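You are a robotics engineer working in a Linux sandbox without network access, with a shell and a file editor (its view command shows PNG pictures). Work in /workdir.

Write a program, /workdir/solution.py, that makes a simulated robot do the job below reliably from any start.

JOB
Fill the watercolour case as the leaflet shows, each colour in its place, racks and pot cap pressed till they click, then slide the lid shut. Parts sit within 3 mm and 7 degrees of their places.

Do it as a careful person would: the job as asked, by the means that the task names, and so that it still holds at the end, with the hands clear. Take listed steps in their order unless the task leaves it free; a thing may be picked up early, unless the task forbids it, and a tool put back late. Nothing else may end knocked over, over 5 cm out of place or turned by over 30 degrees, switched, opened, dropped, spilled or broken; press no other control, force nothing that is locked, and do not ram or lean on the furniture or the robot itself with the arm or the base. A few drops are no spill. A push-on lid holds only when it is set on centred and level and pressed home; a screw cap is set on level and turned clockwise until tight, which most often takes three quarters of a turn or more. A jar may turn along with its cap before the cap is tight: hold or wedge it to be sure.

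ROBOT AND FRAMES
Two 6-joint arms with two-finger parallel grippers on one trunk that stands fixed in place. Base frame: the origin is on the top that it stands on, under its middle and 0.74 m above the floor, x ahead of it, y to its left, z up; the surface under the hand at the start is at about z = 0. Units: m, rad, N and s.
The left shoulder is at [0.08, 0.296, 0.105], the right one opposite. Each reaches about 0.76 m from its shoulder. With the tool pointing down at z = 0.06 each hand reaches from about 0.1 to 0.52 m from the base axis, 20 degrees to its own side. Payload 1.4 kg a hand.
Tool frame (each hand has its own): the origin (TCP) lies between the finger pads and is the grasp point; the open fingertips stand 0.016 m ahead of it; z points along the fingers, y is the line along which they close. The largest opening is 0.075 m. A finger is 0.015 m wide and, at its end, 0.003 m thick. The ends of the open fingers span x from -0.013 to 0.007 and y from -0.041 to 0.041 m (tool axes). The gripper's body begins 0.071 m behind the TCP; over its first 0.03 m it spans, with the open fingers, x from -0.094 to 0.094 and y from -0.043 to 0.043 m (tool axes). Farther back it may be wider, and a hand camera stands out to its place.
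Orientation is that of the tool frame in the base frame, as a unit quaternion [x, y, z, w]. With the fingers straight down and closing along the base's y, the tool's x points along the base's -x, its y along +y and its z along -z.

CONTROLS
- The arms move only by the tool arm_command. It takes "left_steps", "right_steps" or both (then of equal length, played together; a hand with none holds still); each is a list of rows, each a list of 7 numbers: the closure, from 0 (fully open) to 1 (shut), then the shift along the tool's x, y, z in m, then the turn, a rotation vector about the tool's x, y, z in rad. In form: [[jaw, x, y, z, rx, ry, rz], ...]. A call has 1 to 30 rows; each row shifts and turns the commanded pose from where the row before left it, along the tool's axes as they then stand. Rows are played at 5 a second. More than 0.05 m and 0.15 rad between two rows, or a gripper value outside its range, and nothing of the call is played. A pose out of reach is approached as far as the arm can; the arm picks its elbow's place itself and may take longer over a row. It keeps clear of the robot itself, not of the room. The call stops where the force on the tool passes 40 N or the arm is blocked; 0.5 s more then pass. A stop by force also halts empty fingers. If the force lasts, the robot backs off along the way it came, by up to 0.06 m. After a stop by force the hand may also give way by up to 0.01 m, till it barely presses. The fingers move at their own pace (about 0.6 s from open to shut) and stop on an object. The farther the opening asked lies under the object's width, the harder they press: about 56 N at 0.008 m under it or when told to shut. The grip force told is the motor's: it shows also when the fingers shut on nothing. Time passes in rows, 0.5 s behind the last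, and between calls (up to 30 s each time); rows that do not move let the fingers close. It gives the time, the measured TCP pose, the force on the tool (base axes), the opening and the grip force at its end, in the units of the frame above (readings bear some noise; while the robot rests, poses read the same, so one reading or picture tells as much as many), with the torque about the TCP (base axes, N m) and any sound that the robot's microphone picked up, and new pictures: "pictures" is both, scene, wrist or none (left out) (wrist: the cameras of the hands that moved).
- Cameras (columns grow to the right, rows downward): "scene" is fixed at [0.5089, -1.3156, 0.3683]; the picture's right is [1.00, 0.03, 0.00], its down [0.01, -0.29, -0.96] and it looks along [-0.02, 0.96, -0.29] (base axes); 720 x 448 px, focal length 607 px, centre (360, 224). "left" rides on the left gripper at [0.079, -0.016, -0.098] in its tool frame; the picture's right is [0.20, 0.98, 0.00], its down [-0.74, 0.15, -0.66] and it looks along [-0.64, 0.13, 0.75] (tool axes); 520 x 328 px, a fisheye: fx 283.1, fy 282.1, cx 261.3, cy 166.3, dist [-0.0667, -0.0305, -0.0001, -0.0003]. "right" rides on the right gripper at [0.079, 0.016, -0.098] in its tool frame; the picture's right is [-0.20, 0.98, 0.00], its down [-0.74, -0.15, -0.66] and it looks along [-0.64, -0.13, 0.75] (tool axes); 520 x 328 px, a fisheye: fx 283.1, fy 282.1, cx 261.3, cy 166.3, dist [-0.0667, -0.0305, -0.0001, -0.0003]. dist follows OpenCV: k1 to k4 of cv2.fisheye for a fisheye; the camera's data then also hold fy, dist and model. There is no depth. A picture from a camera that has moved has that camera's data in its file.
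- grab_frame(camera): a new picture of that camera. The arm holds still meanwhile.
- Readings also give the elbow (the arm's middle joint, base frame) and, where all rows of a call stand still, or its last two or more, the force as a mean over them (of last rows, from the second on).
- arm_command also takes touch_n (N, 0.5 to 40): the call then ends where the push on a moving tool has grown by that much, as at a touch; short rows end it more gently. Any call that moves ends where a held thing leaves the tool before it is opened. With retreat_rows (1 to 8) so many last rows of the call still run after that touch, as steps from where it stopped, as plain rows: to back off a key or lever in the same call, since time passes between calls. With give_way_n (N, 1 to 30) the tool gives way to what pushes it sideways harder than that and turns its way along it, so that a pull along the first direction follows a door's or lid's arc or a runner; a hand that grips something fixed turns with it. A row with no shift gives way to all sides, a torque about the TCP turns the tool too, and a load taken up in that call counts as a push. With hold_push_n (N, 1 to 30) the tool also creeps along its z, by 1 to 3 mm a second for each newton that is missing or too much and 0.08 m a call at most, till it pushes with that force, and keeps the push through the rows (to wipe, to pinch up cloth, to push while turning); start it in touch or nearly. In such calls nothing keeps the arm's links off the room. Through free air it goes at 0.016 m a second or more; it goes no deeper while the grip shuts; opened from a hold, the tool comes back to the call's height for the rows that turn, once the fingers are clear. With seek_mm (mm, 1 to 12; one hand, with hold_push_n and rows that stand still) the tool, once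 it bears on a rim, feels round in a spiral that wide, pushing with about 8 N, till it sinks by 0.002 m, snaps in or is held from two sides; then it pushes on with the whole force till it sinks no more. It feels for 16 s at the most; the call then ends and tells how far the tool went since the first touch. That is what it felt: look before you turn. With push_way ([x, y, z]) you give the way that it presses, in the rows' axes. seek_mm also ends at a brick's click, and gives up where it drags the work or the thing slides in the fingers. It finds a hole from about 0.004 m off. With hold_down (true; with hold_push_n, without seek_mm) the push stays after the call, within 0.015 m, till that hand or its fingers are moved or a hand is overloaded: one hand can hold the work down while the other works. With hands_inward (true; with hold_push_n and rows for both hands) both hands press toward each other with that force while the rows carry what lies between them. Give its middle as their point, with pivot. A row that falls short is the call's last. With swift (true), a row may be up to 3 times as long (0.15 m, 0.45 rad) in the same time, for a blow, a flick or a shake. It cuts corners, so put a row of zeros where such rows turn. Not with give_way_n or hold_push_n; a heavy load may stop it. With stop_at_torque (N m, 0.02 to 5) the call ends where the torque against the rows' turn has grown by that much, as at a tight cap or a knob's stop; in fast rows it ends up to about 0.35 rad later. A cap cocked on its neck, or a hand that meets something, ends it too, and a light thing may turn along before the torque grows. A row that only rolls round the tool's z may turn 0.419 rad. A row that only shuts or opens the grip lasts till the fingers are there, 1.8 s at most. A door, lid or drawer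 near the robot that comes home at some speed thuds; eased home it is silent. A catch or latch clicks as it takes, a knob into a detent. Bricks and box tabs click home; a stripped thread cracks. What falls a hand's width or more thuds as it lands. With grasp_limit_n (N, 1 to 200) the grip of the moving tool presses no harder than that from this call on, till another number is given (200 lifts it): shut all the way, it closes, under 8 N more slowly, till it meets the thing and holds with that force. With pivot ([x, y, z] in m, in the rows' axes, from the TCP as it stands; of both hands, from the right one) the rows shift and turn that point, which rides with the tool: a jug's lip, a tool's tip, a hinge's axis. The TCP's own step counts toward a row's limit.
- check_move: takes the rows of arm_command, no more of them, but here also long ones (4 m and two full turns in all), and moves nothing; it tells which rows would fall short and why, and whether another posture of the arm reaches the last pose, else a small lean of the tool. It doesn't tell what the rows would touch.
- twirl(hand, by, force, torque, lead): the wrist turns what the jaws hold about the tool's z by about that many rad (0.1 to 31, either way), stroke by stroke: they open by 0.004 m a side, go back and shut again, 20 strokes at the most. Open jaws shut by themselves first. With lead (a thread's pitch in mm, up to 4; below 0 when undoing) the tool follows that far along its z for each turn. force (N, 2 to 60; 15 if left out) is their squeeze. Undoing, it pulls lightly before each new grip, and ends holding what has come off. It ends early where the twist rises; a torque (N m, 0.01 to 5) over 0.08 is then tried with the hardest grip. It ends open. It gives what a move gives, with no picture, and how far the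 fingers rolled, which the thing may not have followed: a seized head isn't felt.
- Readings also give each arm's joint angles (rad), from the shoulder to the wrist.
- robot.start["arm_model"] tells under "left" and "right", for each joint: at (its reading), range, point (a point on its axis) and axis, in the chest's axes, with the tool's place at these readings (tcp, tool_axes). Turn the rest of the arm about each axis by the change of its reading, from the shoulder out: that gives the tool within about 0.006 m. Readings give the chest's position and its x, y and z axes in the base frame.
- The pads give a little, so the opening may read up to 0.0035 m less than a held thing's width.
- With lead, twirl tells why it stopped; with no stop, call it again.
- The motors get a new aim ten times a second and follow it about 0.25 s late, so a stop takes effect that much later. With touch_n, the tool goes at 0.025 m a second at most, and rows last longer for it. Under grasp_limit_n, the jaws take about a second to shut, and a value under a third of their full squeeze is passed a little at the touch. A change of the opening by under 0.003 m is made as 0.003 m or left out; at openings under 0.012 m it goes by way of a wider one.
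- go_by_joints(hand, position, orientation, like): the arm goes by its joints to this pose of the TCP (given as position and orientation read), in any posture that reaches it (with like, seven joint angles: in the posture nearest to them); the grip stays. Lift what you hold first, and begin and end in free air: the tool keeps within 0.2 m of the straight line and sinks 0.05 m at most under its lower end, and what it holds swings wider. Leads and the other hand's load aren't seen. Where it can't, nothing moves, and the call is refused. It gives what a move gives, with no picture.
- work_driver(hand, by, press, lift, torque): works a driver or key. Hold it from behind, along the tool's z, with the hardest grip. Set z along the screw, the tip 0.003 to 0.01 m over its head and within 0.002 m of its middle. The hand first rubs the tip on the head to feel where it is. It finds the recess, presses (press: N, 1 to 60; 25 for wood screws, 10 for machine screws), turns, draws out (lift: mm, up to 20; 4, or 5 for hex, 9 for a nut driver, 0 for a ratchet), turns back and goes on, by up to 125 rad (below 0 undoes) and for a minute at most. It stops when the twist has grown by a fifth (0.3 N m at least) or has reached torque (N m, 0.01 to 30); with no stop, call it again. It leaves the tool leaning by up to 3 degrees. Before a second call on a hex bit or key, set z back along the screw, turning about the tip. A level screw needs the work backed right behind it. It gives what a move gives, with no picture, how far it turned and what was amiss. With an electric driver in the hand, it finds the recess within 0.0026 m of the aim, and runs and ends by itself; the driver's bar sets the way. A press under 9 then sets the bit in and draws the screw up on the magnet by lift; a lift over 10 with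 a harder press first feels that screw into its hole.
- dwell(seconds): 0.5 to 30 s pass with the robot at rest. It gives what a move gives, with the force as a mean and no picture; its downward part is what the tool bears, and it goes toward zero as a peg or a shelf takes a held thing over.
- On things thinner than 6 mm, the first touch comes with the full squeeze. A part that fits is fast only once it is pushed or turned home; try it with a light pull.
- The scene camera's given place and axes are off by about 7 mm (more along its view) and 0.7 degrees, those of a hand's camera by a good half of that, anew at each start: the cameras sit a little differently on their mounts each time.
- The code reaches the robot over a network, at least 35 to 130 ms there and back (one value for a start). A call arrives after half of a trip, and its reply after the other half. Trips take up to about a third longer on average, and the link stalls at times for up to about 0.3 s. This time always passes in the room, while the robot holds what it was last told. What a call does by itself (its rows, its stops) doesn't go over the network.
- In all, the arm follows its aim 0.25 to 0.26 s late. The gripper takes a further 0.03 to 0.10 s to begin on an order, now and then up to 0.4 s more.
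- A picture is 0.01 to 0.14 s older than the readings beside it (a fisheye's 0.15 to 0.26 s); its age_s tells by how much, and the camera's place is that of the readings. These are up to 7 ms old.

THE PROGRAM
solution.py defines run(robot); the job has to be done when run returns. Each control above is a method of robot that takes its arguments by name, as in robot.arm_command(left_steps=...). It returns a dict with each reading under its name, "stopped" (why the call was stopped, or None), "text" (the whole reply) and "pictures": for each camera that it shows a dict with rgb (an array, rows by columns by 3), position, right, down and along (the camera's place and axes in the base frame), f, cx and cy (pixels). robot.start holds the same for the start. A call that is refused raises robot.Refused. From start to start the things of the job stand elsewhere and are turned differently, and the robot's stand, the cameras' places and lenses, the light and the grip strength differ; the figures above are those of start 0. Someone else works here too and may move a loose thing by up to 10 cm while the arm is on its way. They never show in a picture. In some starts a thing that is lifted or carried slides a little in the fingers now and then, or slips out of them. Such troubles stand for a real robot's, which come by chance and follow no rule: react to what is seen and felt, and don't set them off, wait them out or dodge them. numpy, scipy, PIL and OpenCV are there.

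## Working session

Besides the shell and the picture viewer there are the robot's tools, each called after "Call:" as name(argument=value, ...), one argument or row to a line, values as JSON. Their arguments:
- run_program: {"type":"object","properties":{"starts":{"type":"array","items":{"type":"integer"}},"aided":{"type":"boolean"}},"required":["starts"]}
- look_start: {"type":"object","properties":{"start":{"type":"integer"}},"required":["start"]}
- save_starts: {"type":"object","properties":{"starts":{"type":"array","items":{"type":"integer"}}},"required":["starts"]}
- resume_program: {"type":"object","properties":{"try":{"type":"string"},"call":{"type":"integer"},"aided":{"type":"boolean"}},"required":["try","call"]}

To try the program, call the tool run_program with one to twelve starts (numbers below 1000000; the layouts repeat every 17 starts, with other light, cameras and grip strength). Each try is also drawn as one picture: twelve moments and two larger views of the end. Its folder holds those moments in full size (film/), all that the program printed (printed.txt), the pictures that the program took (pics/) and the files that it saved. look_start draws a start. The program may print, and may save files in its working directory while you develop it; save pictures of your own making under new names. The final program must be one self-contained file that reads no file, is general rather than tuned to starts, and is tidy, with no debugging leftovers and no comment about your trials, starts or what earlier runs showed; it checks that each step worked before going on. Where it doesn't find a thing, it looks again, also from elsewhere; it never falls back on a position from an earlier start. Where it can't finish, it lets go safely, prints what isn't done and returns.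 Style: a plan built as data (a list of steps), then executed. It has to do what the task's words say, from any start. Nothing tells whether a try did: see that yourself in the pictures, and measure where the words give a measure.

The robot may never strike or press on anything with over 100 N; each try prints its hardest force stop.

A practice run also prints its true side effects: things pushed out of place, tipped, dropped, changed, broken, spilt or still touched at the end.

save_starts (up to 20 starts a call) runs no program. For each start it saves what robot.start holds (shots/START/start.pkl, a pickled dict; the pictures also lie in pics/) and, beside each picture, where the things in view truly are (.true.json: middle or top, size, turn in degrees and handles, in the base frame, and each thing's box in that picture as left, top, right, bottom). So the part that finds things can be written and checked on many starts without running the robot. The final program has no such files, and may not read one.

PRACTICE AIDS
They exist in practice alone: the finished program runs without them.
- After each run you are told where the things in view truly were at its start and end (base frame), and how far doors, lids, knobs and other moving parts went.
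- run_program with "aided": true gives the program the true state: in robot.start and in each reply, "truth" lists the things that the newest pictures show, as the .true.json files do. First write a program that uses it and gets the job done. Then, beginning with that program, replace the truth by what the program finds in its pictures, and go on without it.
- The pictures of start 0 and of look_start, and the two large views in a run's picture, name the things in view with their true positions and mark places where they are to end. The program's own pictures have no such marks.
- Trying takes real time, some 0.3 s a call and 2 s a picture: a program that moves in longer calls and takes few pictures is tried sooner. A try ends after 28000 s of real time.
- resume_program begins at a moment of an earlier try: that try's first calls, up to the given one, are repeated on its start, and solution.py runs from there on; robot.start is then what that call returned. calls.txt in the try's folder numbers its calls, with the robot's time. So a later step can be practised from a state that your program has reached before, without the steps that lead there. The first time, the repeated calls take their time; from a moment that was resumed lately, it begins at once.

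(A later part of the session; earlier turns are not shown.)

```bash
cd /workdir && python3 - <<'E'
p='src/k_worker.py';s=open(p).read()
s=s.replace("""        arm.opening, part.T, allowance = grasp.width + SPARE, move.start, np.zeros(6)
        self.spot(part, self.go(arm, hover(part.T @ grasp.T)))
        for _ in range(3):
            wanted = part.T @ grasp.T
            arm.glide(hover(wanted, 0.012), nudge(wanted, allowance), still=2)
            allowance[:3] += between(arm.tool, wanted)[:3]
""","""        arm.opening, part.T = grasp.width + SPARE, move.start
        self.spot(part, self.go(arm, hover(part.T @ grasp.T)))
        for attempt in range(6):
            wanted = part.T @ grasp.T
            arm.glide(*[hover(wanted, 0.012)] * (attempt % 2 == 0), wanted, still=2)
""")
s=s.replace("(0.0025, 0.004, 0.0015)","(0.003, 0.004, 0.0015)")
s=s.replace("""        view = view.without([apply(part.T, part.kind.corners) for part in room.parts])
        T = sweep(view, case_wire, room.case.T, 0.01, 3, 0.1)
        found = fit(view, case_wire, T, (0.003, 0.003, 0.003, 0.01, 0.01, 0.02), (6, 4, 2.5))
""","""        racks = [part for part in room.parts if part.kind is RACK_KIND and part.seat is not None]
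        view = view.without([apply(part.T, part.kind.corners) for part in room.parts if part not in racks])

        def wire(eye, up):
            tops = np.vstack([RACK_TOP[:0]] + [RACK_TOP + np.r_[rack.seat[:3, 3], 0, 0, 0, 0] for rack in racks])
            return np.vstack([case_wire(eye), tops[~behind(tops[:, :3], eye, CASE_WALLS)]])

        found = max((fit(view, wire, T, (0.003, 0.003, 0.003, 0.01, 0.01, 0.02), (6, 4, 2.5))
                     for T in (room.case.T, sweep(view, wire, room.case.T, 0.01, 3, 0.1))), key=lambda found: found.score)
""")
open(p,'w').write(s)
p='src/d_arm.py';s=open(p).read()
s=s.replace("aims, last, lead = [], self.q, self.aim - self.motor + PLAY * self.way","aims, last, lead = [], self.q, np.clip(self.aim - self.motor, -FRICTION, FRICTION) + PLAY * self.way")
open(p,'w').write(s)
p='src/j_grasps.py';s=open(p).read()
s=s.replace("swung((0, 0, 7), (5, 9, 2), 30, ROUND_ABOUT) + swung((0, 0, 7), (5, 9, 2), 20","swung((0, 0, 7), (5, 9, 4), 30, ROUND_ABOUT) + swung((0, 0, 7), (5, 9, 2), 20")
open(p,'w').write(s)
p='src/l_plan.py';s=open(p).read()
s=s.replace("(*seat, 10.5), 2.5","(*seat, 10.7), 2.3").replace("12.5), 8, colour","12.7), 8, colour")
open(p,'w').write(s)
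E
cat > x8.py <<'E'
RESUME = ('017', 's2')
def way_of(step, angle, tilt, stations):
    kind = step.kind
    side = np.array([np.cos(angle), np.sin(angle), 0])
    corner = kind.half * (side if kind.round else np.round(side))
    drop = np.cross(UP, corner / kind.half ** 2) * tilt
    across = np.cross(UP, side)
    return np.array([step.T @ pose(corner + MM * (a * side + b * across + (step.rim + z) * UP)) @ rot(lean * drop) @ pose(-corner) for a, b, z, lean in stations])
def experiment(w):
    global QUIET
    room = w.room; step = PLAN[3]
    part = pick(w, 'pan', 'orange')
    move = first_move(room, w.hands, part, room.case.T @ step.T, [p for p in room.parts if p.seat is not None]); arm = move.arm
    w.take(part, move)
    equal = inv(room.case.T @ step.T) @ move.end
    view = w.go(arm, hover(move.end @ inv(arm.hold)))
    w.spot_held(arm, view); case = w.spot_case(view); checkpoint(w, 'h')
    hold = arm.hold; note('hold', hold[:3, 3] / MM)
    near = np.array(step.seat) + (0, 0, 7)
    rnd = np.random.default_rng(1)
    for k in range(16):
        tilt = (0.0021, 0.0029)[k % 2]
        angle = (3, 7, 5, 1)[k // 2 % 4] * np.pi / 4
        C = case @ pose(MM * rnd.uniform(-.7, .7, 3))
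        W = C @ way_of(step, angle, tilt, [(-4.5, 0, 14, 1), (-4.5, 0, 3, 1), (-4.5, 0, -6.5, 1), (5, 0, -6.5, 1), (4, 0, -9, 1), (1, 0, -8, 0)]) @ equal @ inv(hold)
        corner = PAN_KIND.half * np.round([np.cos(angle), np.sin(angle), 0])
        def at(): return (apply(inv(case @ step.T) @ arm.tool @ hold @ inv(equal), corner) - corner) / MM - step.rim * UP
        arm.glide(*W[:2], still=0); arm.glide(W[2], pace=.006); a = at()
        up = between(W[2], arm.tool)[2] + .0003
        arm.glide(shift(z=up) @ W[3], pace=.005); b = at(); f0 = arm.force
        arm.glide(*W[4:], pace=.008, still=2); f = arm.force
        view = room.look(arm); QUIET = True; case = w.spot_case(view); QUIET = False
        note(tilt, int(angle / DEG), a, b, f0, between(case @ step.T @ equal, arm.tool @ hold)[:3] / MM, truth('pan', near), f)
        arm.glide(shift(z=.02) @ arm.tool, still=0)
E
./build.sh dev.py x8.py
```

```text
(no output)
```

Call:
resume_program(
  try="017_start9",
  call=98,
  aided=true,
)

```text
start 9: the program ran to its end; ended at 375 s after 112 calls; force stops 0; side effects: paints orange is still touched; picture: runs/021_start9/film.png
truly, at the start (base frame, m): watercolour case middle [0.352, 0.247, 0.026], turned 31.0 degrees; paint pan middle [0.197, 0.564, 0.012], turned -104.0 degrees; paint pan middle [0.349, 0.553, 0.013], turned 13.0 degrees; paint pan middle [0.203, 0.408, 0.013], turned 91.0 degrees; paint pan middle [0.376, 0.617, 0.013], turned -70.0 degrees; paint pan middle [0.272, 0.468, 0.013], turned -49.0 degrees; paint pan middle [0.508, 0.417, 0.013], turned -50.0 degrees; paint pan middle [0.204, 0.655, 0.013], turned -19.0 degrees; paint pan middle [0.453, 0.657, 0.013], turned -177.0 degrees; paint pan middle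 [0.132, 0.432, 0.007], turned -85.0 degrees; paint pan middle [0.407, 0.492, 0.013], turned -74.0 degrees; mixing well middle [0.254, -0.013, 0.015], turned 78.0 degrees; mixing well middle [0.117, -0.051, 0.009], turned 151.0 degrees; rinsing pot middle [0.131, -0.177, 0.012], turned 52.0 degrees; travel brush middle [0.307, -0.071, 0.018], turned -90.0 degrees; sliding lid middle [0.433, -0.031, 0.025], turned 89.0 degrees
truly, at the end (base frame, m): watercolour case middle [0.352, 0.247, 0.026], turned 31.0 degrees; paint pan middle [0.197, 0.564, 0.012], turned -104.0 degrees; paint pan middle [0.281, 0.235, 0.04], turned 30.0 degrees; paint pan middle [0.203, 0.408, 0.013], turned 91.0 degrees; paint pan middle [0.376, 0.617, 0.013], turned -70.0 degrees; paint pan middle [0.272, 0.468, 0.013], turned -49.0 degrees; paint pan middle [0.508, 0.417, 0.013], turned -50.0 degrees; paint pan middle [0.204, 0.655, 0.013], turned -19.0 degrees; paint pan middle [0.453, 0.657, 0.013], turned -177.0 degrees; paint pan middle [0.132, 0.432, 0.007], turned -85.0 degrees; paint pan middle [0.407, 0.492, 0.013], turned -74.0 degrees; mixing well middle [0.254, -0.013, 0.015], turned 78.0 degrees; mixing well middle [0.117, -0.051, 0.009], turned 151.0 degrees; rinsing pot middle [0.131, -0.177, 0.012], turned 52.0 degrees; travel brush middle [0.307, -0.071, 0.018], turned -90.0 degrees; sliding lid middle [0.433, -0.031, 0.025], turned 89.0 degrees
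 spot pan orange score 0.75 [1.0 0.1 0.0 | 0.7 -0.1 0.8]
104 miss [5.2 -3.3 1.7 | 1.3 1.7 0.9]
106 spot pan orange score 0.74 [-2.1 -0.4 0.7 | 0.4 0.9 0.1]
106 miss [0.2 0.2 2.8 | 0.7 -0.3 -0.2]
108 spot pan orange score 0.74 [0.7 0.6 0.8 | 0.3 0.2 0.1]
108 miss [2.8 -1.0 2.0 | 0.5 0.3 0.1]
110 spot pan orange score 0.73 [-1.7 -0.8 -0.8 | -0.1 0.3 0.3]
110 miss [-1.9 1.7 -0.7 | -0.2 -0.3 0.1]
111 gap 29.4 26.8
114 held score 0.66 n 62 [1.9 0.3 -1.3 | 0.6 3.7 -0.8]
114 case score 0.87 n 738 [-2.2 0.5 -0.1 | 0.1 0.6 -0.2]
114 CHECKPOINT h
114 hold [ 4.6  0.3 22.8]
119 0.0021 135 [ 1.3 -0.9 -6.4] [ 0.8  0.1 -3.6] [ 3.9 -2.3  1.3] [-0.2  0.4  2.3] T(-0.5 -0.2 2.3 y0 t2) [-2.7 -0.9  2.2]
125 0.0029 135 [ 2.2 -1.4 -6.1] [ 0.8 -0.5 -2.6] [ 4.1 -0.5  1.5] [0.3 0.2 2.4] T(-0.5 -0.2 2.3 y0 t1) [-3.   1.1  2.6]
131 0.0021 315 [-3.7  3.5 -5.3] [-1.8  2.2 -5.2] [-3.9  0.1  0.2] [0.7 0.2 2.2] T(0.4 -0.7 2.3 y0 t2) [3.3 1.2 3. ]
137 0.0029 315 [-4.8  4.4 -5.6] [-2.3  2.1 -5.3] [-3.7  1.4 -0.3] [0.4 0.1 2.4] T(-0.5 -0.2 2.3 y0 t1) [ 3.  -0.4  3.6]
143 0.0021 225 [ 0.6  4.6 -5.1] [ 0.9  1.  -6.5] [-0.7  3.3  0.1] [ 0.1 -0.1  2.3] T(-0.5 -0.2 2.3 y-1 t1) [-2.8  1.2  4.2]
149 0.0029 225 [ 2.   2.5 -6.8] [ 1.7  1.4 -6.8] [-1.4  3.9  0. ] [-0.2  0.5  2.3] T(-0.5 -0.2 2.3 y-1 t1) [-2.8  0.8  4.5]
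155 0.0021 45 [-4.6 -1.8 -3.9] [-1.   0.8 -5. ] [-2.5 -1.3 -0.7] [-0.   0.8  2.3] T(0.0 0.6 2.3 y-1 t1) [1.7 1.  3.2]
161 0.0029 45 [-4.1 -1.7 -6. ] [-2.4  0.7 -5.5] [-2.5 -1.7 -0.5] [-0.4  0.5  2.2] T(-0.5 -0.2 2.3 y0 t1) [ 2.1 -0.1  2.4]
167 0.0021 135 [ 1.4 -1.4 -7. ] [ 1.1 -0.2 -5.3] [ 1.9 -1.9  1.2] [-0.4  0.4  2.4] T(-0.5 -0.2 2.3 y-1 t1) [-1.6 -0.1  3.2]
173 0.0029 135 [ 1.5 -3.4 -5.3] [ 1.  -1.1 -1.9] [ 3.8 -1.3  0.3] [ 0.1 -0.   2.3] T(-0.5 -0.2 2.3 y-1 t1) [-2.5  0.7  2.8]
179 0.0021 315 [-4.   3.5 -4.9] [-2.5  1.8 -5.1] [-4.   2.8 -0.7] [ 0.2 -0.1  2.2] T(-0.5 -0.2 2.3 y0 t1) [2.6 0.8 3.4]
185 0.0029 315 [-3.9  4.5 -5.3] [-1.5  1.9 -5.1] [-4.6  1.8 -1.4] [0.7 0.2 2.3] T(0.4 -0.7 2.3 y0 t1) [1.4 1.  3.5]
191 0.0021 225 [ 0.8  4.1 -5.6] [ 0.9 -0.  -6.1] [-1.4  3.2  0.7] [ 0.2 -0.1  2.4] T(-0.5 -0.2 2.3 y-1 t1) [-2.4  1.2  3.2]
197 0.0029 225 [ 1.7  1.8 -5.5] [ 1.5  0.7 -6.4] [-0.1  3.4 -0.9] [0.3 0.1 2.4] T(-0.5 -0.2 2.3 y-1 t1) [-3.1  0.9  4.3]
203 0.0021 45 [-4.9 -3.1 -4.1] [-1.8  0.4 -4.6] [-3.3 -1.1 -0.9] [-0.3  0.5  2.3] T(-0.5 -0.2 2.3 y-1 t1) [2.4 1.2 3.1]
209 0.0029 45 [-4.  -1.6 -5.7] [-1.5  1.  -5.6] [-3.7 -2.4 -0.4] [0.1 0.7 2.3] T(0.0 0.6 2.3 y-1 t1) [1.4 1.  3.7]
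```

```bash
cd /workdir && python3 - <<'E'
p='src/k_worker.py';s=open(p).read()
a=s.index("def entries(step):");b=s.index("class Worker:")
s=s[:a]+'''def entries(step):
    """The ways to lead a part into its seat with one corner first, each as a list of poses in the case.

    The tilted part comes down beside its place till it touches, sweeps level till its low corner
    meets the seat's corner, and sinks.
    """
    kind, dip = step.kind, min(step.rim + 0.3, 4.5)
    stations = ((-4.5, 22, 1), (-4.5, 4, 1), (-4.5, -dip - 2, 1), (5, -dip - 2, 1), (4, -dip - 4, 1), (1, -dip - 3.5, 0))
    ways = []
    for angle in np.arange(8) * np.pi / 4 if kind.round else np.arange(1, 8, 2) * np.pi / 4:
        side = np.array([np.cos(angle), np.sin(angle), 0])
        corner = kind.half * (side if kind.round else np.round(side))
        drop = np.cross(UP, corner / kind.half ** 2) * MM * dip * (1 if kind.round else 0.54)
        along = side * (-1 if kind is CAP_KIND else 1)
        ways.append([step.T @ pose(corner + MM * (a * along + (step.rim + z) * UP)) @ rot(lean * drop) @ pose(-corner)
                     for a, z, lean in stations])
    return np.array(ways)


'''+s[b:]
s=s.replace("""            arm.glide(*way[:2], still=0)
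            arm.glide(*way[2:], pace=0.006)
            arm.push(-3 * UP, pace=0.008, still=2)
            view = room.look(arm)
            self.spot_held(arm, view)
            off = between(np.eye(4), inv(self.spot_case(view) @ step.T) @ part.T @ inv(equal))
            note("OFF", off, arm.force)
            if norm(off[:2]) < 0.002 and off[2] < MM * step.rim:
""","""            arm.glide(*way[:2], still=0)
            arm.glide(way[2], pace=0.006)
            arm.glide(shift(z=between(way[2], arm.tool)[2] + 0.0003) @ way[3], pace=0.005)
            arm.glide(*way[4:], pace=0.008, still=2)
            view = room.look(arm)
            off = between(np.eye(4), inv(self.spot_case(view) @ step.T) @ view.tool @ arm.hold @ inv(equal))
            note("OFF", off, arm.force)
            if norm(off[:2]) < 0.0025 and off[2] < MM * max(step.rim - 2, 2):
""")
s=s.replace("""        note("SEATED", between(np.eye(4), inv(case @ step.T) @ part.T @ inv(equal)))""","""        note("SEATED", between(np.eye(4), inv(case @ step.T) @ part.T @ inv(equal)), truth(part.kind.name, np.array(step.seat) + part.kind.middle / MM))""")
open(p,'w').write(s)
E
cat > x4.py <<'E'
RESUME = ('017', 's2')
def experiment(w):
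    global QUIET
    QUIET = True
    if not RESUME: w.survey(); w.use(w.hands[0])
    for k, step in list(enumerate(PLAN))[int(RESUME[1][1:]) if RESUME else 0:-1]:
        checkpoint(w, 's%d' % k)
        w.install(step)
    checkpoint(w, 's16')
E
./build.sh dev.py x4.py
```

```text
(no output)
```

Call:
resume_program(
  try="017_start9",
  call=98,
  aided=true,
)

```text
start 9: the program ran to its end; ended at 483 s after 183 calls; force stops 0; side effects: none; picture: runs/022_start9/film.png
truly, at the start (base frame, m): watercolour case middle [0.352, 0.247, 0.026], turned 31.0 degrees; paint pan middle [0.197, 0.564, 0.012], turned -104.0 degrees; paint pan middle [0.349, 0.553, 0.013], turned 13.0 degrees; paint pan middle [0.203, 0.408, 0.013], turned 91.0 degrees; paint pan middle [0.376, 0.617, 0.013], turned -70.0 degrees; paint pan middle [0.272, 0.468, 0.013], turned -49.0 degrees; paint pan middle [0.508, 0.417, 0.013], turned -50.0 degrees; paint pan middle [0.204, 0.655, 0.013], turned -19.0 degrees; paint pan middle [0.453, 0.657, 0.013], turned -177.0 degrees; paint pan middle [0.132, 0.432, 0.007], turned -85.0 degrees; paint pan middle [0.407, 0.492, 0.013], turned -74.0 degrees; mixing well middle [0.254, -0.013, 0.015], turned 78.0 degrees; mixing well middle [0.117, -0.051, 0.009], turned 151.0 degrees; rinsing pot middle [0.131, -0.177, 0.012], turned 52.0 degrees; travel brush middle [0.307, -0.071, 0.018], turned -90.0 degrees; sliding lid middle [0.433, -0.031, 0.025], turned 89.0 degrees
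truly, at the end (base frame, m): watercolour case middle [0.346, 0.247, 0.026], turned 30.0 degrees; paint pan middle [0.297, 0.249, 0.022], turned 30.0 degrees; paint pan middle [0.319, 0.256, 0.026], turned -151.0 degrees; paint pan middle [0.453, 0.657, 0.013], turned -177.0 degrees; paint pan middle [0.132, 0.432, 0.007], turned -85.0 degrees; paint pan middle [0.407, 0.492, 0.013], turned -74.0 degrees; mixing well middle [0.254, -0.013, 0.015], turned 78.0 degrees; mixing well middle [0.117, -0.051, 0.009], turned 151.0 degrees; rinsing pot middle [0.131, -0.177, 0.012], turned 52.0 degrees; travel brush middle [0.307, -0.071, 0.018], turned -90.0 degrees; sliding lid middle [0.433, -0.031, 0.025], turned 89.0 degrees; pan rack middle [0.323, 0.203, 0.015], turned -150.0 degrees; pot cap middle [0.26, -0.124, 0.011], turned -168.0 degrees; parts board middle [0.355, 0.53, 0.003], turned -90.0 degrees; parts board middle [0.355, -0.07, 0.01], turned -90.0 degrees
File "solution.py", line 1974, in experiment | w.install(step) | File "solution.py", line 1874, in install | self.take(part, move) | File "solution.py", line 1781, in take | arm.glide(*[hover(wanted, 0.012)] * (attempt % 2 == 0), wanted, still=2) | File "solution.py", line 922, in glide | raise Trouble(f"the {self.name} arm can't reach") | <run_path>.Trouble: the left arm can't reach |
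```

```bash
cd /workdir; grep -v "case score\|ways\| spot " runs/022_start9/notes.txt
```

```text
98 CHECKPOINT s2
98 == yellow pan left True
102 miss [3.7 -0.4 -0.8 | 0.7 0.5 -0.0]
104 miss [3.3 -0.4 -0.6 | 0.8 0.9 0.2]
106 miss [-0.0 1.1 0.2 | -0.2 0.3 -0.2]
107 gap 29.4 26.5
110 held score 0.62 n 62 [4.0 -0.3 -4.2 | 0.7 4.7 -0.7]
115 OFF [-2.0 2.1 8.1 | 0.2 0.8 -0.1] [1.9 0.2 9. ]
117 held score 0.51 n 62 [-1.9 0.8 1.8 | -0.2 -1.2 0.0]
122 OFF [-1.1 2.7 6.5 | 0.0 0.0 0.1] [1.1 2.9 7.2]
124 held score 0.54 n 62 [0.9 -0.2 -0.8 | 0.1 0.4 0.1]
129 OFF [-1.7 2.5 7.2 | 0.1 0.3 0.1] [ 1.2 -0.6  7.1]
131 held score 0.52 n 62 [-1.0 0.2 0.6 | -0.1 -1.0 0.3]
136 OFF [0.7 -0.0 4.3 | -0.1 -0.0 0.0] [2.9 1.  5.3]
139 SEATED [-1.0 -0.2 2.7 | -0.1 2.7 2.0] T(-0.7 0.3 1.3 y1 t0)
139 CHECKPOINT s3
139 == orange pan left True
143 miss [-1.7 -0.5 -1.9 | 0.4 -0.0 1.3]
145 miss [0.9 -0.2 2.3 | 0.6 0.4 0.1]
147 miss [0.0 -0.2 1.2 | 0.1 0.0 -0.1]
148 gap 29.4 26.3
151 held score 0.60 n 62 [-1.1 1.1 0.6 | -0.5 0.0 0.7]
156 OFF [1.9 1.3 2.0 | -0.1 -0.9 0.2] [-2.8 -0.3  1.5]
159 SEATED [0.7 0.2 -0.2 | -0.4 0.1 0.3] T(-0.5 -0.2 1.3 y0 t0)
159 CHECKPOINT s4
159 == red pan left True
163 miss [-0.9 0.7 1.4 | 0.3 1.5 -0.9]
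164 gap 29.1 26.5
167 held score 0.64 n 62 [1.1 0.3 -1.6 | 0.3 2.7 -0.3]
172 OFF [0.4 2.3 7.2 | 0.1 -0.7 -0.3] [-1.8  1.   6.4]
174 held score 0.56 n 62 [0.7 -0.1 -0.4 | 0.3 1.2 0.1]
179 OFF [-0.8 0.4 4.8 | -0.3 -0.4 -0.2] [-2.3 -0.4  3.9]
182 SEATED [1.4 0.7 -1.0 | -0.1 0.5 0.2] T(-0.6 0.6 1.3 y0 t0)
182 CHECKPOINT s5
182 == pink pan left True
186 miss [-1.2 -1.6 -4.9 | 0.5 -0.4 -0.5]
188 miss [-0.3 -1.2 -3.3 | 0.2 -0.2 -0.2]
190 miss [0.5 -0.9 1.0 | 0.3 -0.3 0.3]
191 gap 29.1 26.5
194 held score 0.45 n 62 [-1.4 1.7 1.4 | 0.1 -5.1 -0.1]
199 OFF [0.7 1.7 3.6 | -0.2 -0.7 -0.2] [-2.3  0.3  2.2]
201   >> heard: pop
202 SEATED [4.8 -3.3 -1.2 | -2.6 1.2 4.4] T(-0.3 -5.2 6.3 y-2 t15)
202 CHECKPOINT s6
202 == purple pan left True
206 miss [-1.9 -0.4 2.5 | 1.5 -0.1 1.9]
208 miss [-1.7 1.6 1.5 | 0.6 -0.2 0.5]
210 miss [-0.6 -0.7 -0.1 | 0.5 -0.1 -0.4]
211 gap 29.4 26.5
214 held score 0.66 n 62 [-0.3 1.1 -0.9 | 0.1 -4.9 -0.3]
219 OFF [0.7 1.7 4.5 | 0.1 -0.7 0.3] [-3.2  1.2  2.3]
222 SEATED [3.6 1.8 -3.5 | -0.3 -0.5 0.1] T(-1.1 1.0 2.3 y0 t0)
222 CHECKPOINT s7
222 == blue pan left True
226 miss [1.8 2.2 -3.8 | 1.4 -4.2 1.4]
228 miss [2.2 1.5 -7.5 | -0.9 -1.7 -1.2]
230 miss [3.0 2.1 -8.9 | -0.9 -0.1 0.2]
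232 miss [0.0 3.7 -8.2 | -0.0 -0.5 0.7]
234 miss [1.8 0.9 -2.7 | 0.1 0.1 -0.8]
236 miss [2.8 1.1 -1.4 | -0.9 0.3 -0.6]
237 gap 29.4 25.6
240 held score 0.56 n 62 [2.4 0.3 -2.4 | 0.8 -5.3 -0.9]
245 OFF [0.7 0.8 2.5 | -0.4 0.4 -0.1] [1.3 0.6 3.3]
248 SEATED [-0.3 0.7 0.4 | -1.2 6.4 -0.5] T(-0.1 0.5 1.3 y0 t0)
248 CHECKPOINT s8
248 == teal pan left True
252 miss [-2.7 1.8 1.1 | -0.1 0.8 0.2]
253 gap 29.4 26.0
256 held score 0.61 n 62 [-0.6 1.1 1.3 | 0.5 -1.1 -0.6]
261 OFF [2.4 1.4 1.2 | 0.1 -0.4 -0.1] [-1.8  1.   2.7]
263 held score 0.61 n 62 [-0.0 -0.3 0.0 | 0.0 -0.1 -0.6]
268 OFF [-0.6 -0.0 3.5 | -0.3 0.2 -0.2] [-2.5  0.4  3.6]
271 SEATED [-0.7 -0.3 2.8 | -0.9 0.4 1.2] T(-1.3 0.0 4.3 y1 t22)
271 CHECKPOINT s9
271 == green pan left True
275 miss [-1.5 -0.7 -3.8 | -0.2 -3.6 2.0]
277 miss [0.1 -0.7 -2.4 | -0.3 -2.0 -0.3]
279 miss [0.7 0.0 3.3 | -0.3 -2.9 0.1]
281 miss [5.8 -4.3 0.8 | 1.1 -0.6 -0.1]
```

```bash
cd /workdir; python3 vw.py 022 194 199 202 219 222 256 268 271 -s 2 -z 115 -c 4 -n; python3 t31.py 022 196 202;  python3 t31.py 022 265 270
```

```text
[100, 102, 104, 106, 110, 115, 117, 122, 124, 129, 131, 136, 139, 141, 143, 145, 147, 151, 156, 159, 161, 163, 167, 172, 174, 179, 182, 184, 186, 188, 190, 194, 199, 202, 204, 206, 208, 210, 214, 219, 222, 224, 226, 228, 230, 232, 234, 236, 240, 245, 248, 250, 252, 256, 261, 263, 268, 271, 273, 275, 277, 279, 281]
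196 arm_command {} t339.5 [317.4 256.3  48.9] [0.093, -0.218, 0.0, 2.339, 0.634, 1.599, 0.586] 0.0291 [-2.0, -0.2, 5.6]
197 arm_command {} t341.3 [314.8 258.4  52.2] [0.087, -0.269, 0.0, 2.372, 0.613, 1.599, 0.574] 0.0291 [2.0, -0.8, 1.2]
198 arm_command {} t345.6 [321.6 257.9  40.3] [0.08, 0.058, 0.0, 2.096, 0.871, 1.587, 0.569] 0.0291 [-2.3, 0.3, 2.2]
200 arm_command {} t347.1 [320.2 257.2  36.6] [0.08, 0.075, 0.0, 2.094, 0.873, 1.581, 0.569] 0.0358 [-3.5, -0.9, -0.5]
201 arm_command {} t349.4 [317.1 254.4  80.3] [0.087, 0.021, 0.0, 1.972, 1.051, 1.578, 0.576] 0.0358 [-0.1, 0.6, -2.0]
265 arm_command {} t460.1 [297.7 183.9  49.2] [0.37, -0.161, 0.0, 2.281, 0.707, 1.628, 0.81] 0.0294 [-0.8, 0.6, 7.8]
266 arm_command {} t461.7 [295.1 184.   52.5] [0.372, -0.209, 0.0, 2.314, 0.686, 1.628, 0.822] 0.0294 [3.1, -0.4, 0.9]
267 arm_command {} t465.9 [302.9 186.4  40.1] [0.3, 0.11, 0.0, 2.054, 0.929, 1.534, 0.761] 0.0294 [-2.5, 0.4, 3.6]
269 arm_command {} t467.4 [302.1 186.8  37.8] [0.3, 0.119, 0.0, 2.054, 0.93, 1.534, 0.759] 0.0365 [-1.8, 0.4, 1.0]
270 arm_command {} t469.7 [301.4 187.   80.8] [0.302, 0.079, 0.0, 1.922, 1.112, 1.534, 0.757] 0.0365 [0.0, 1.0, -1.0]
```

View /workdir/pics/a.png

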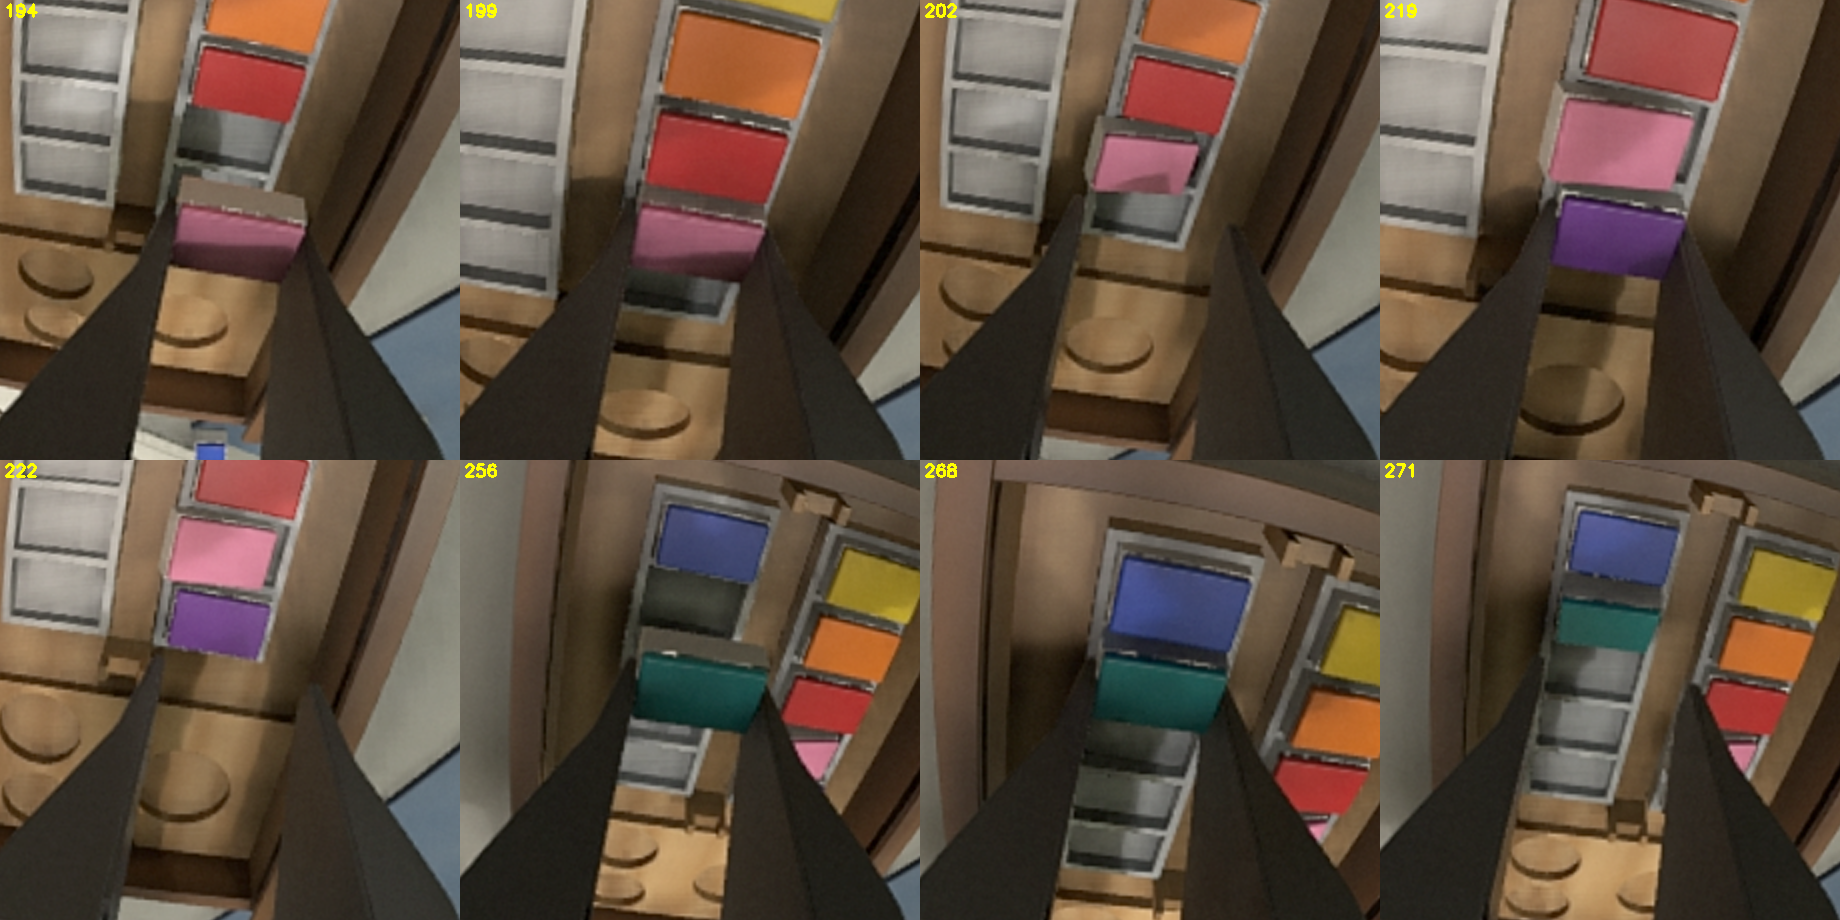

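```bash
cd /workdir && cat > t32.py <<'E'
# truth-based holds -> holds.pkl : (run, call, view, believed hold at first picture, true centre in tool)
from dl import *
out=[]
for r in sys.argv[1:]:
  V,log=views_of(r);R={c:rep for c,n,k,rep in log};prev=None;group=None
  for c,v in V.items():
    e=v.e
    if e['held']!='pan' or 'truth' not in R[c]: prev=None;continue
    tr=R[c]['truth'];tc=[t for t in tr if 'case' in t['name']][0];C=flat(*tc['centre'][:2],tc['yaw']*DEG)
    want=apply(inv(e['case'])@v.tool@e['hold'],PAN_KIND.middle)
    tp=min([t for t in tr if 'pan' in t['name']],key=lambda t:norm(apply(inv(C),np.array(t['centre']))-want))
    rel=apply(inv(C),np.array(tp['centre']))
    def wire(eye,up=UP):
        w=np.vstack([case_wire(eye)]+[RACK_TOP+np.r_[MM*np.array((*s,10.7)),0,0,0,0] for s in RACK_SEATS]);return w[~behind(w[:,:3],eye,CASE_WALLS)]
    vv=v.without([apply(v.tool@e['hold'],PAN_KIND.corners)]+[apply(T,PAN_KIND.corners) for k,T,col in e['parts'] if k=='pan'])
    f=max((fit(vv,wire,T,(.003,.003,.003,.01,.01,.02),(6,4,2.5)) for T in (e['case'],sweep(vv,wire,e['case'],.01,3,.1))),key=lambda f:f.score)
    h=apply(inv(v.tool)@f.T,rel)
    if prev is None: group=dict(run=r,hold=e['hold'],views=[],true=[],tilts=[]);out.append(group)
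    prev=1;group['views'].append(v);group['true'].append(h);group['tilts'].append((tp['tilt'],round(tilt_of(v.tool@group['hold'])/DEG)))
for g in out:
    print(g['run'],[v.e['call'] for v in g['views']][:6],'true',(np.median(g['true'],0)/MM).round(1),'sd',(np.std(g['true'],0)/MM).round(1),'believed',(apply(g['hold'],PAN_KIND.middle)/MM).round(1),g['tilts'][:5])
    for v in g['views']: v._tone=None
pickle.dump(out,open('holds.pkl','wb'))
E
python3 t32.py 018 020 021 022
```

```text
018 [106, 108, 110, 114, 116, 120] true [ 2.   0.5 11.3] sd [0.3 0.3 0.3] believed [-1.   0.  15.3] [(1, 0), (4, 3), (5, 4), (4, 3), (4, 3)]
020 [110, 114, 119, 124, 129, 134] true [-0.1  0.2 11.1] sd [0.3 0.4 0.2] believed [-2.3  0.  12.5] [(3, 0), (2, 4), (2, 4), (1, 4), (1, 4)]
021 [114, 119, 125, 131, 137, 143] true [ 4.6  0.1 15.8] sd [0.2 0.3 0.1] believed [ 2.7  0.  17.2] [(4, 0), (2, 4), (1, 4), (2, 3), (1, 3)]
022 [110, 115, 117, 122, 124, 129] true [ 3.2  0.  13.2] sd [0.2 0.3 0.2] believed [ 0.7  0.  16.3] [(3, 0), (1, 4), (1, 4), (1, 3), (1, 3)]
022 [151, 156] true [ 2.3 -0.1 13.8] sd [0.4 0.1 0.1] believed [ 0.7  0.  15.3] [(3, 0), (3, 0)]
022 [167, 172, 174, 179] true [ 3.1  0.  13.6] sd [0.2 0.3 0.2] believed [ 1.4  0.  15.1] [(1, 0), (2, 3), (2, 3), (3, 4)]
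022 [194, 199] true [ 3.4 -0.1 12.9] sd [0.2 0.5 0.1] believed [ 0.2  0.  15.5] [(2, 0), (2, 4)]
022 [214, 219] true [ 3.7  0.1 13.8] sd [0.2 0.4 0.2] believed [ 1.4  0.  16.6] [(4, 0), (2, 4)]
022 [240, 245] true [ 1.5 -0.6 14. ] sd [0.1 0.6 0.3] believed [-2.3  0.  17.9] [(5, 0), (3, 6)]
022 [256, 261, 263, 268] true [ 5.3 -0.6 13.5] sd [0.1 0.1 0.3] believed [ 3.2  0.  15.4] [(3, 0), (3, 1), (3, 2), (4, 2)]
```

```bash
cd /workdir && cat > t33.py <<'E'
from t30 import *
H=pickle.load(open('holds.pkl','rb'));groups=[]
P=dict(px=9.6,py=14.6,qx=9.6,qy=14.6,low=11.5,top=13.3,bot=0,bx=10)
def make(P,extra):
    def wire(eye,up=UP):
        w=[silhouette(P['px'],P['py'],P['low'],P['top'],eye,PAINTED,2.2)]
        f=facing(w[0],eye); w[0][f,0]*=P['qx']/P['px']
        b=loop(rectangle(P['bx'],15,P['bot']),ANY,2.2); w.append(b[facing(b,eye)&(np.abs((np.cross(b[:,3:6],UP)*unit(eye)).sum(1))>.15)])
        if extra=='seated': return w[0]
        return np.vstack(w)
    return wire
for g in H:
    c=np.median(g['true'],0)
    for v in g['views'][:1]:
        T=v.tool@pose(c)@pose(turn=g['hold'][:3,:3])@pose(-PAN_KIND.middle);R=both_parts(v.tool)
        groups.append(dict(T0=T,spread=R@np.diag(np.square([.0004,.001,.0004,.01,.05,.01]))@R.T,items=[(v,v.off_lens,paint_at(v,PAN_KIND,T),0)],kind='held',v=v))
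V,log=views_of('022')
for c in (143,147,163,190,210,252):
    v=V[c];T=min([T for k,T,col in v.e['parts'] if k=='pan'],key=lambda T:norm(T[:3,3]-v.tool[:3,3]))
    f=fit(v,pan_wire,T,(.003,.003,.002,.02,.02,.05),(6,4,2.5),paint_at(v,PAN_KIND,T));T=level(f.T,f.T[2,3])
    groups.append(dict(T0=T,spread=(.005,.005,.005,.01,.01,.03),items=[(v,None,paint_at(v,PAN_KIND,T),0)],kind='free',v=v))
P=bundle(groups,make,P,['px','py','qx','low','top','bot'],(5,4,3,2.5,2,2,2,2,2),start=1,prior=.7)
ims=[]
for G in groups[2:]:
    v=G['v'];print(G['kind'],v.e['call'],mm(np.linalg.inv(both_parts(v.tool))@between(G['T0'],G['T'])))
    im=canvas(v,5,.7);overlay(im,v,make(P,0),G['T'],5,(255,0,255));ims.append(crop(im,v,apply(G['T'],(0,0,.008)),44,5))
sheet(ims[:12],4)
E
python3 t33.py
```

```text
rms px 0.42 score 0.70 n 16 px=6.79(0.29) py=14.27(0.06) qx=13.86(0.35) low=16.14(0.49) top=15.84(0.32) bot=-0.51(0.21)
held 114 [-0.0 -0.4 -0.2 | 0.5 5.3 -0.6]
held 110 [0.8 -0.6 -0.2 | 0.5 5.9 -0.5]
held 151 [0.6 -0.1 -0.4 | -0.0 5.8 0.8]
held 167 [-0.7 -0.2 -0.1 | 0.2 4.1 -0.1]
held 194 [0.6 -0.3 0.3 | -0.3 2.5 0.4]
held 214 [-1.4 -0.1 -0.0 | 0.3 -0.4 -0.1]
held 240 [-0.8 0.2 0.3 | 0.6 -4.1 -0.5]
held 256 [-1.1 0.4 0.5 | 0.4 1.8 -0.5]
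free 143 [-0.9 -0.4 0.8 | -0.6 -0.5 0.5]
free 147 [-2.3 -0.3 2.0 | -0.9 -1.1 1.6]
free 163 [-0.2 -0.3 0.0 | -0.1 -0.8 0.0]
free 190 [-0.8 -0.5 1.1 | -0.6 0.2 -0.4]
free 210 [-0.8 -0.7 0.1 | -1.4 0.4 2.3]
free 252 [-0.3 -0.7 0.1 | -0.3 -0.2 0.6]
```

View /workdir/pics/a.png

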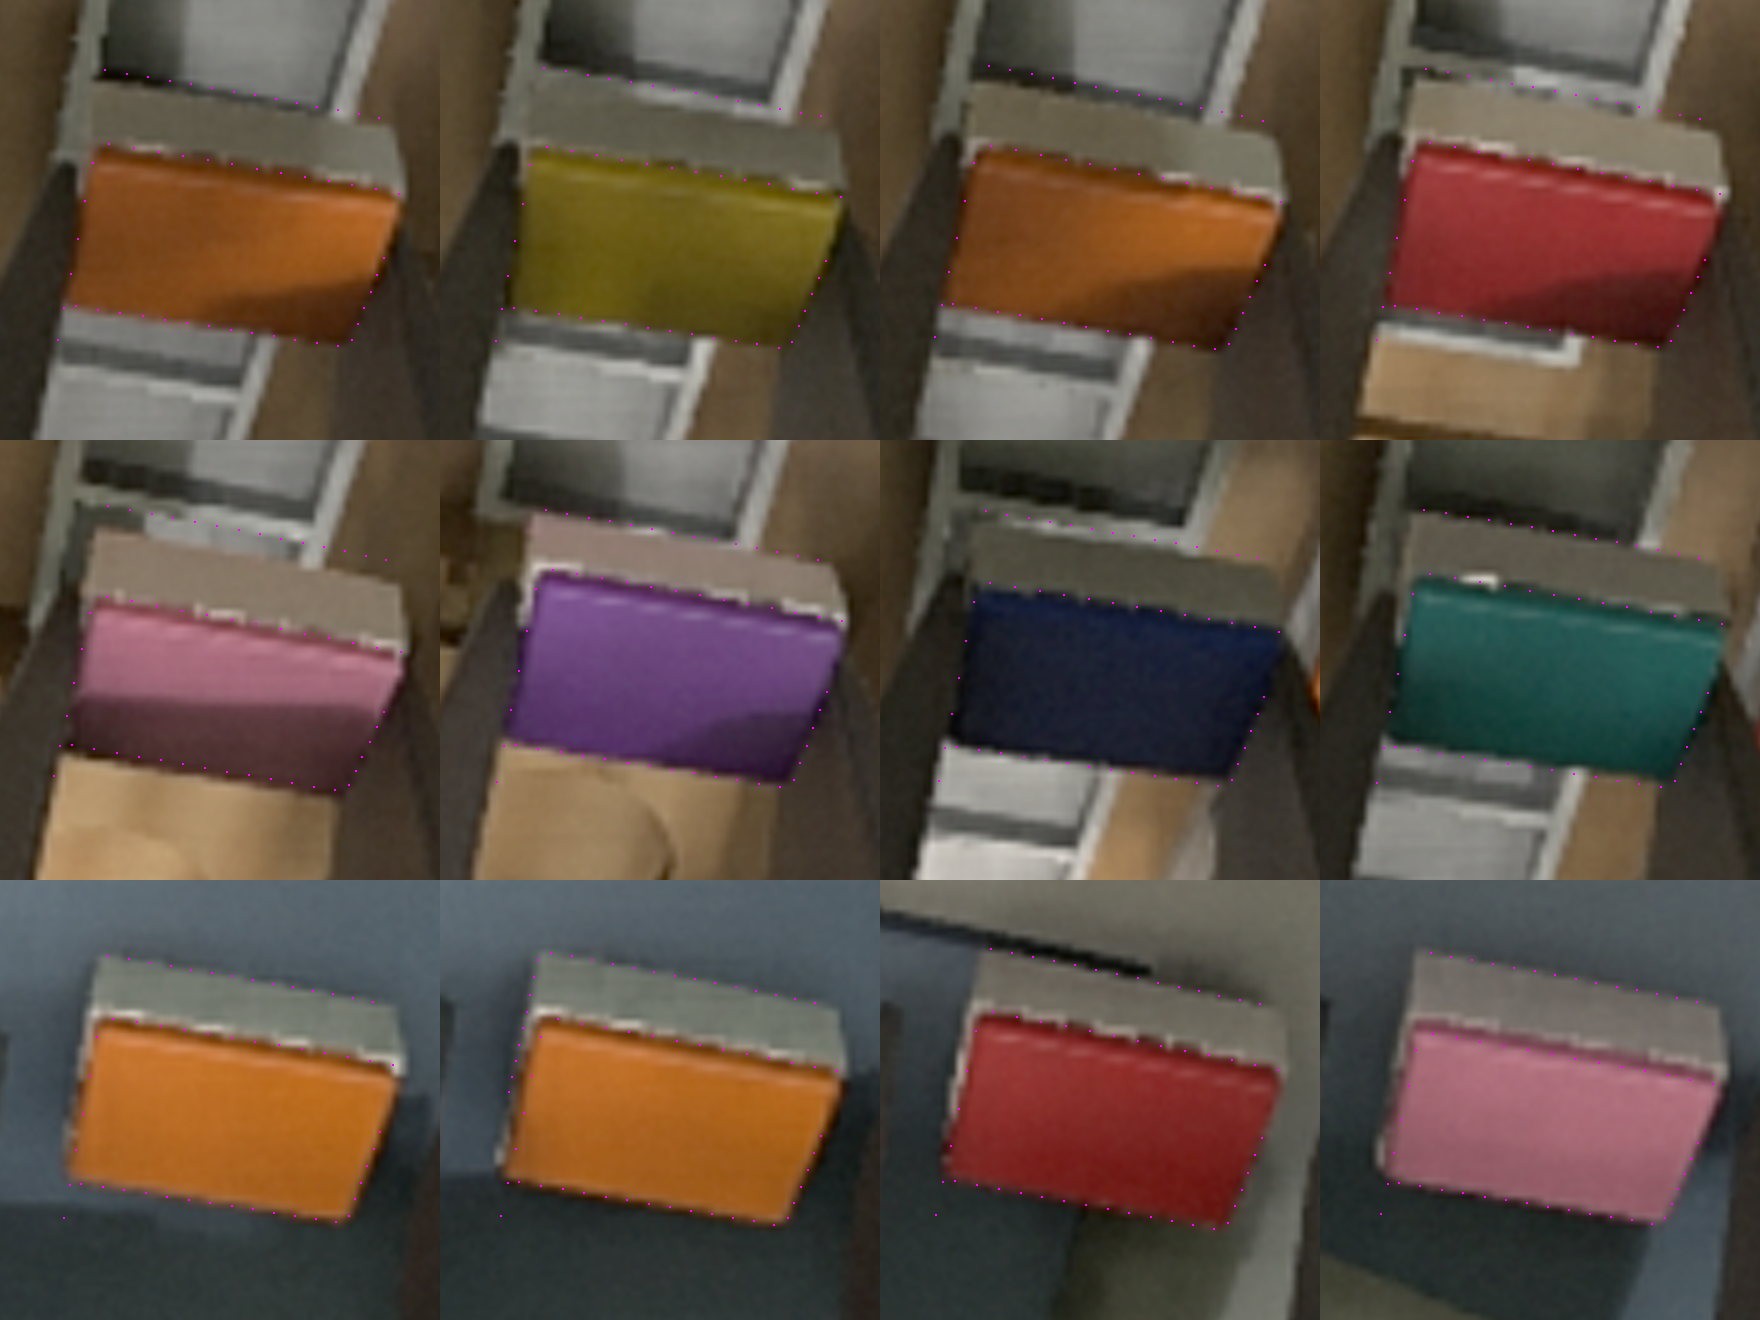

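```bash
cd /workdir && python3 - <<'E'
s=open('t33.py').read()
s=s.replace("P=dict(px=9.6,py=14.6,qx=9.6,qy=14.6,low=11.5,top=13.3,bot=0,bx=10)","P=dict(i=.6,low=11.5,top=13.3,bot=0,bx=10)")
s=s.replace("silhouette(P['px'],P['py'],","silhouette(10-P['i'],15-P['i'],").replace("        f=facing(w[0],eye); w[0][f,0]*=P['qx']/P['px']\n","")
s=s.replace("paint_at(v,PAN_KIND,T),0)],kind='held'","paint_at(v,PAN_KIND,T),'seated')],kind='held'")
s=s.replace("['px','py','qx','low','top','bot']","['i','low','top']")
s=s[:s.index("ims=[]")]+"""for G in groups:
    v=G['v'];print(G['kind'],v.e['call'],mm(np.linalg.inv(both_parts(v.tool))@between(G['T0'],G['T'])))
"""
open('t33.py','w').write(s)
E
python3 t33.py
```

```text
rms px 0.35 score 0.72 n 16 i=0.52(0.03) low=10.43(0.11) top=12.67(0.09)
held 106 [-0.1 -0.1 -0.5 | -0.2 3.4 -0.0]
held 110 [-0.5 0.7 0.0 | -0.2 3.1 0.2]
held 114 [-0.4 0.2 -0.4 | 0.5 3.8 -0.9]
held 110 [-0.2 0.3 -0.0 | 0.4 3.8 -1.2]
held 151 [-0.6 0.7 -0.3 | -0.1 3.3 0.3]
held 167 [-0.8 0.4 -0.5 | 0.1 3.1 -0.1]
held 194 [-0.8 0.4 -0.7 | -0.0 -1.0 0.0]
held 214 [-0.9 0.6 -0.4 | 0.3 -2.1 -0.6]
held 240 [-0.2 0.7 -0.3 | 0.9 -3.6 -0.9]
held 256 [-0.0 0.9 -0.1 | 0.6 2.6 -0.8]
free 143 [0.7 -0.3 -1.2 | -0.3 -0.7 0.8]
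free 147 [-0.3 -0.3 -0.7 | -0.1 -1.0 2.1]
free 163 [1.0 -0.0 -1.5 | 0.2 -1.2 0.1]
free 190 [1.8 -0.8 -2.7 | 0.5 1.5 0.2]
free 210 [0.0 -0.5 -0.8 | 0.1 1.6 3.1]
free 252 [0.9 -0.3 -1.5 | -0.1 -0.7 0.7]
```

```bash
cd /workdir && python3 - <<'E'
p='src/b_vision.py';s=open(p).read()
s=s.replace("PAN_BODY, PAINT = (10, 15, 11.5), (9.6, 14.6, 13.3)","PAN_BODY, PAINT = (10, 15, 10.5), (9.5, 14.5, 12.7)")
open(p,'w').write(s)
p='src/f_parts.py';s=open(p).read()
s=s.replace("(6, 10, 14))","(6, 10, 13))")
open(p,'w').write(s)
E
./build.sh dev.py x4.py; grep " spot " runs/022_start9/notes.txt | sed -n '22,60p'; python3 vw.py 022 224 228 232 236 273 275 279 281 -s 2 -z 115 -c 4; python3 t31.py 022 223 237;python3 t31.py 022 272 282
```

```text
210 spot pan purple score 0.82 [-0.0 0.7 0.1 | -0.2 0.2 -0.1]
222 spot pan purple score 0.67 [2.0 3.5 -3.5 | 0.0 -0.5 0.1]
224 spot pan blue score 0.82 [1.7 0.2 -1.3 | -1.3 -1.7 0.0]
226 spot pan blue score 0.80 [-0.1 -0.2 -0.2 | 3.6 1.9 1.5]
228 spot pan blue score 0.71 [-0.4 0.5 -0.8 | 1.1 1.0 -0.9]
230 spot pan blue score 0.71 [1.5 -0.4 -0.8 | -0.1 -0.0 0.3]
232 spot pan blue score 0.74 [-1.0 0.6 0.5 | 0.9 -0.5 1.0]
234 spot pan blue score 0.69 [0.3 -0.3 0.6 | -0.1 -0.1 -0.5]
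236 spot pan blue score 0.68 [-0.2 -0.5 0.8 | -0.4 0.5 -0.4]
248 spot pan blue score 0.74 [-0.6 0.4 0.4 | -4.5 4.7 -0.5]
250 spot pan teal score 0.73 [3.1 -4.3 2.1 | 0.4 -2.3 -0.4]
252 spot pan teal score 0.70 [-2.5 -0.4 1.7 | -0.1 -0.8 -0.1]
271 spot pan teal score 0.48 [-0.4 -0.7 2.8 | -1.0 -0.2 1.2]
273 spot pan green score 0.72 [1.5 -1.4 1.2 | 0.4 0.2 -0.0]
275 spot pan green score 0.56 [-1.3 1.4 1.0 | -0.5 3.3 2.0]
277 spot pan green score 0.54 [-1.2 0.5 0.7 | -0.1 1.7 -0.3]
279 spot pan green score 0.55 [-1.4 -0.0 1.9 | -0.6 3.0 0.3]
281 spot pan green score 0.58 [3.5 3.4 3.6 | 1.1 0.6 0.5]
[100, 102, 104, 106, 110, 115, 117, 122, 124, 129, 131, 136, 139, 141, 143, 145, 147, 151, 156, 159, 161, 163, 167, 172, 174, 179, 182, 184, 186, 188, 190, 194, 199, 202, 204, 206, 208, 210, 214, 219, 222, 224, 226, 228, 230, 232, 234, 236, 240, 245, 248, 250, 252, 256, 261, 263, 268, 271, 273, 275, 277, 279, 281]
223 arm_command {} t390.1 [505.6 425.1  77.5] [-0.234, 0.738, 0.0, 0.988, 1.285, 1.442, -1.134] 0.0445 [-5.4, -1.3, -0.5]
225 arm_command {} t392.7 [512.8 425.   33.8] [-0.243, 0.737, 0.0, 1.164, 1.08, 1.408, -1.143] 0.0442 [0.2, 1.1, 5.9]
227 arm_command {} t394.5 [511.6 422.2  37.2] [-0.208, 0.735, 0.0, 1.161, 1.086, 1.496, -1.082] 0.0442 [-6.4, -0.3, -0.3]
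229 arm_command {} t396.4 [512.7 422.6  36.7] [-0.199, 0.754, 0.0, 1.129, 1.11, 1.52, -1.096] 0.0442 [0.7, 1.6, 6.6]
231 arm_command {} t397.8 [515.4 420.5  36.6] [-0.197, 0.759, 0.0, 1.121, 1.108, 1.513, -1.082] 0.0442 [-6.5, -0.3, 1.4]
233 arm_command {} t400.4 [512.8 420.8  31.4] [-0.195, 0.759, 0.0, 1.143, 1.091, 1.525, -1.063] 0.0442 [1.0, 0.9, 6.5]
235 arm_command {} t402.0 [512.6 421.5  31.6] [-0.194, 0.75, 0.0, 1.155, 1.08, 1.531, -1.075] 0.0442 [4.9, 0.7, 1.6]
237 arm_command {'grasp_limit_n': 30} t403.8 [513.5 420.8  30.2] [-0.192, 0.75, 0.0, 1.162, 1.072, 1.531, -1.082] 0.0294 [2.2, 0.6, 0.6]
272 arm_command {} t475.1 [436.7 681.1  83. ] [-0.826, 0.852, 0.0, 0.805, 1.079, 1.274, -0.791] 0.0445 [-4.7, -5.9, -1.9]
274 arm_command {} t477.7 [449.7 671.   41. ] [-0.791, 0.862, 0.0, 0.951, 0.929, 1.295, -0.764] 0.0445 [-0.5, 0.8, 1.0]
276 arm_command {} t479.3 [447.7 670.9  39.2] [-0.782, 0.929, 0.0, 0.824, 1.035, 1.337, -0.731] 0.0445 [-5.2, -3.9, -0.9]
278 arm_command {} t481.5 [448.6 672.   35.1] [-0.773, 0.988, 0.0, 0.723, 1.105, 1.361, -0.733] 0.0445 [0.0, 1.7, 1.1]
280 arm_command {} t482.9 [447.4 669.8  38.9] [-0.763, 1.066, 0.0, 0.55, 1.237, 1.393, -0.723] 0.0445 [-5.2, -4.8, -1.6]
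```

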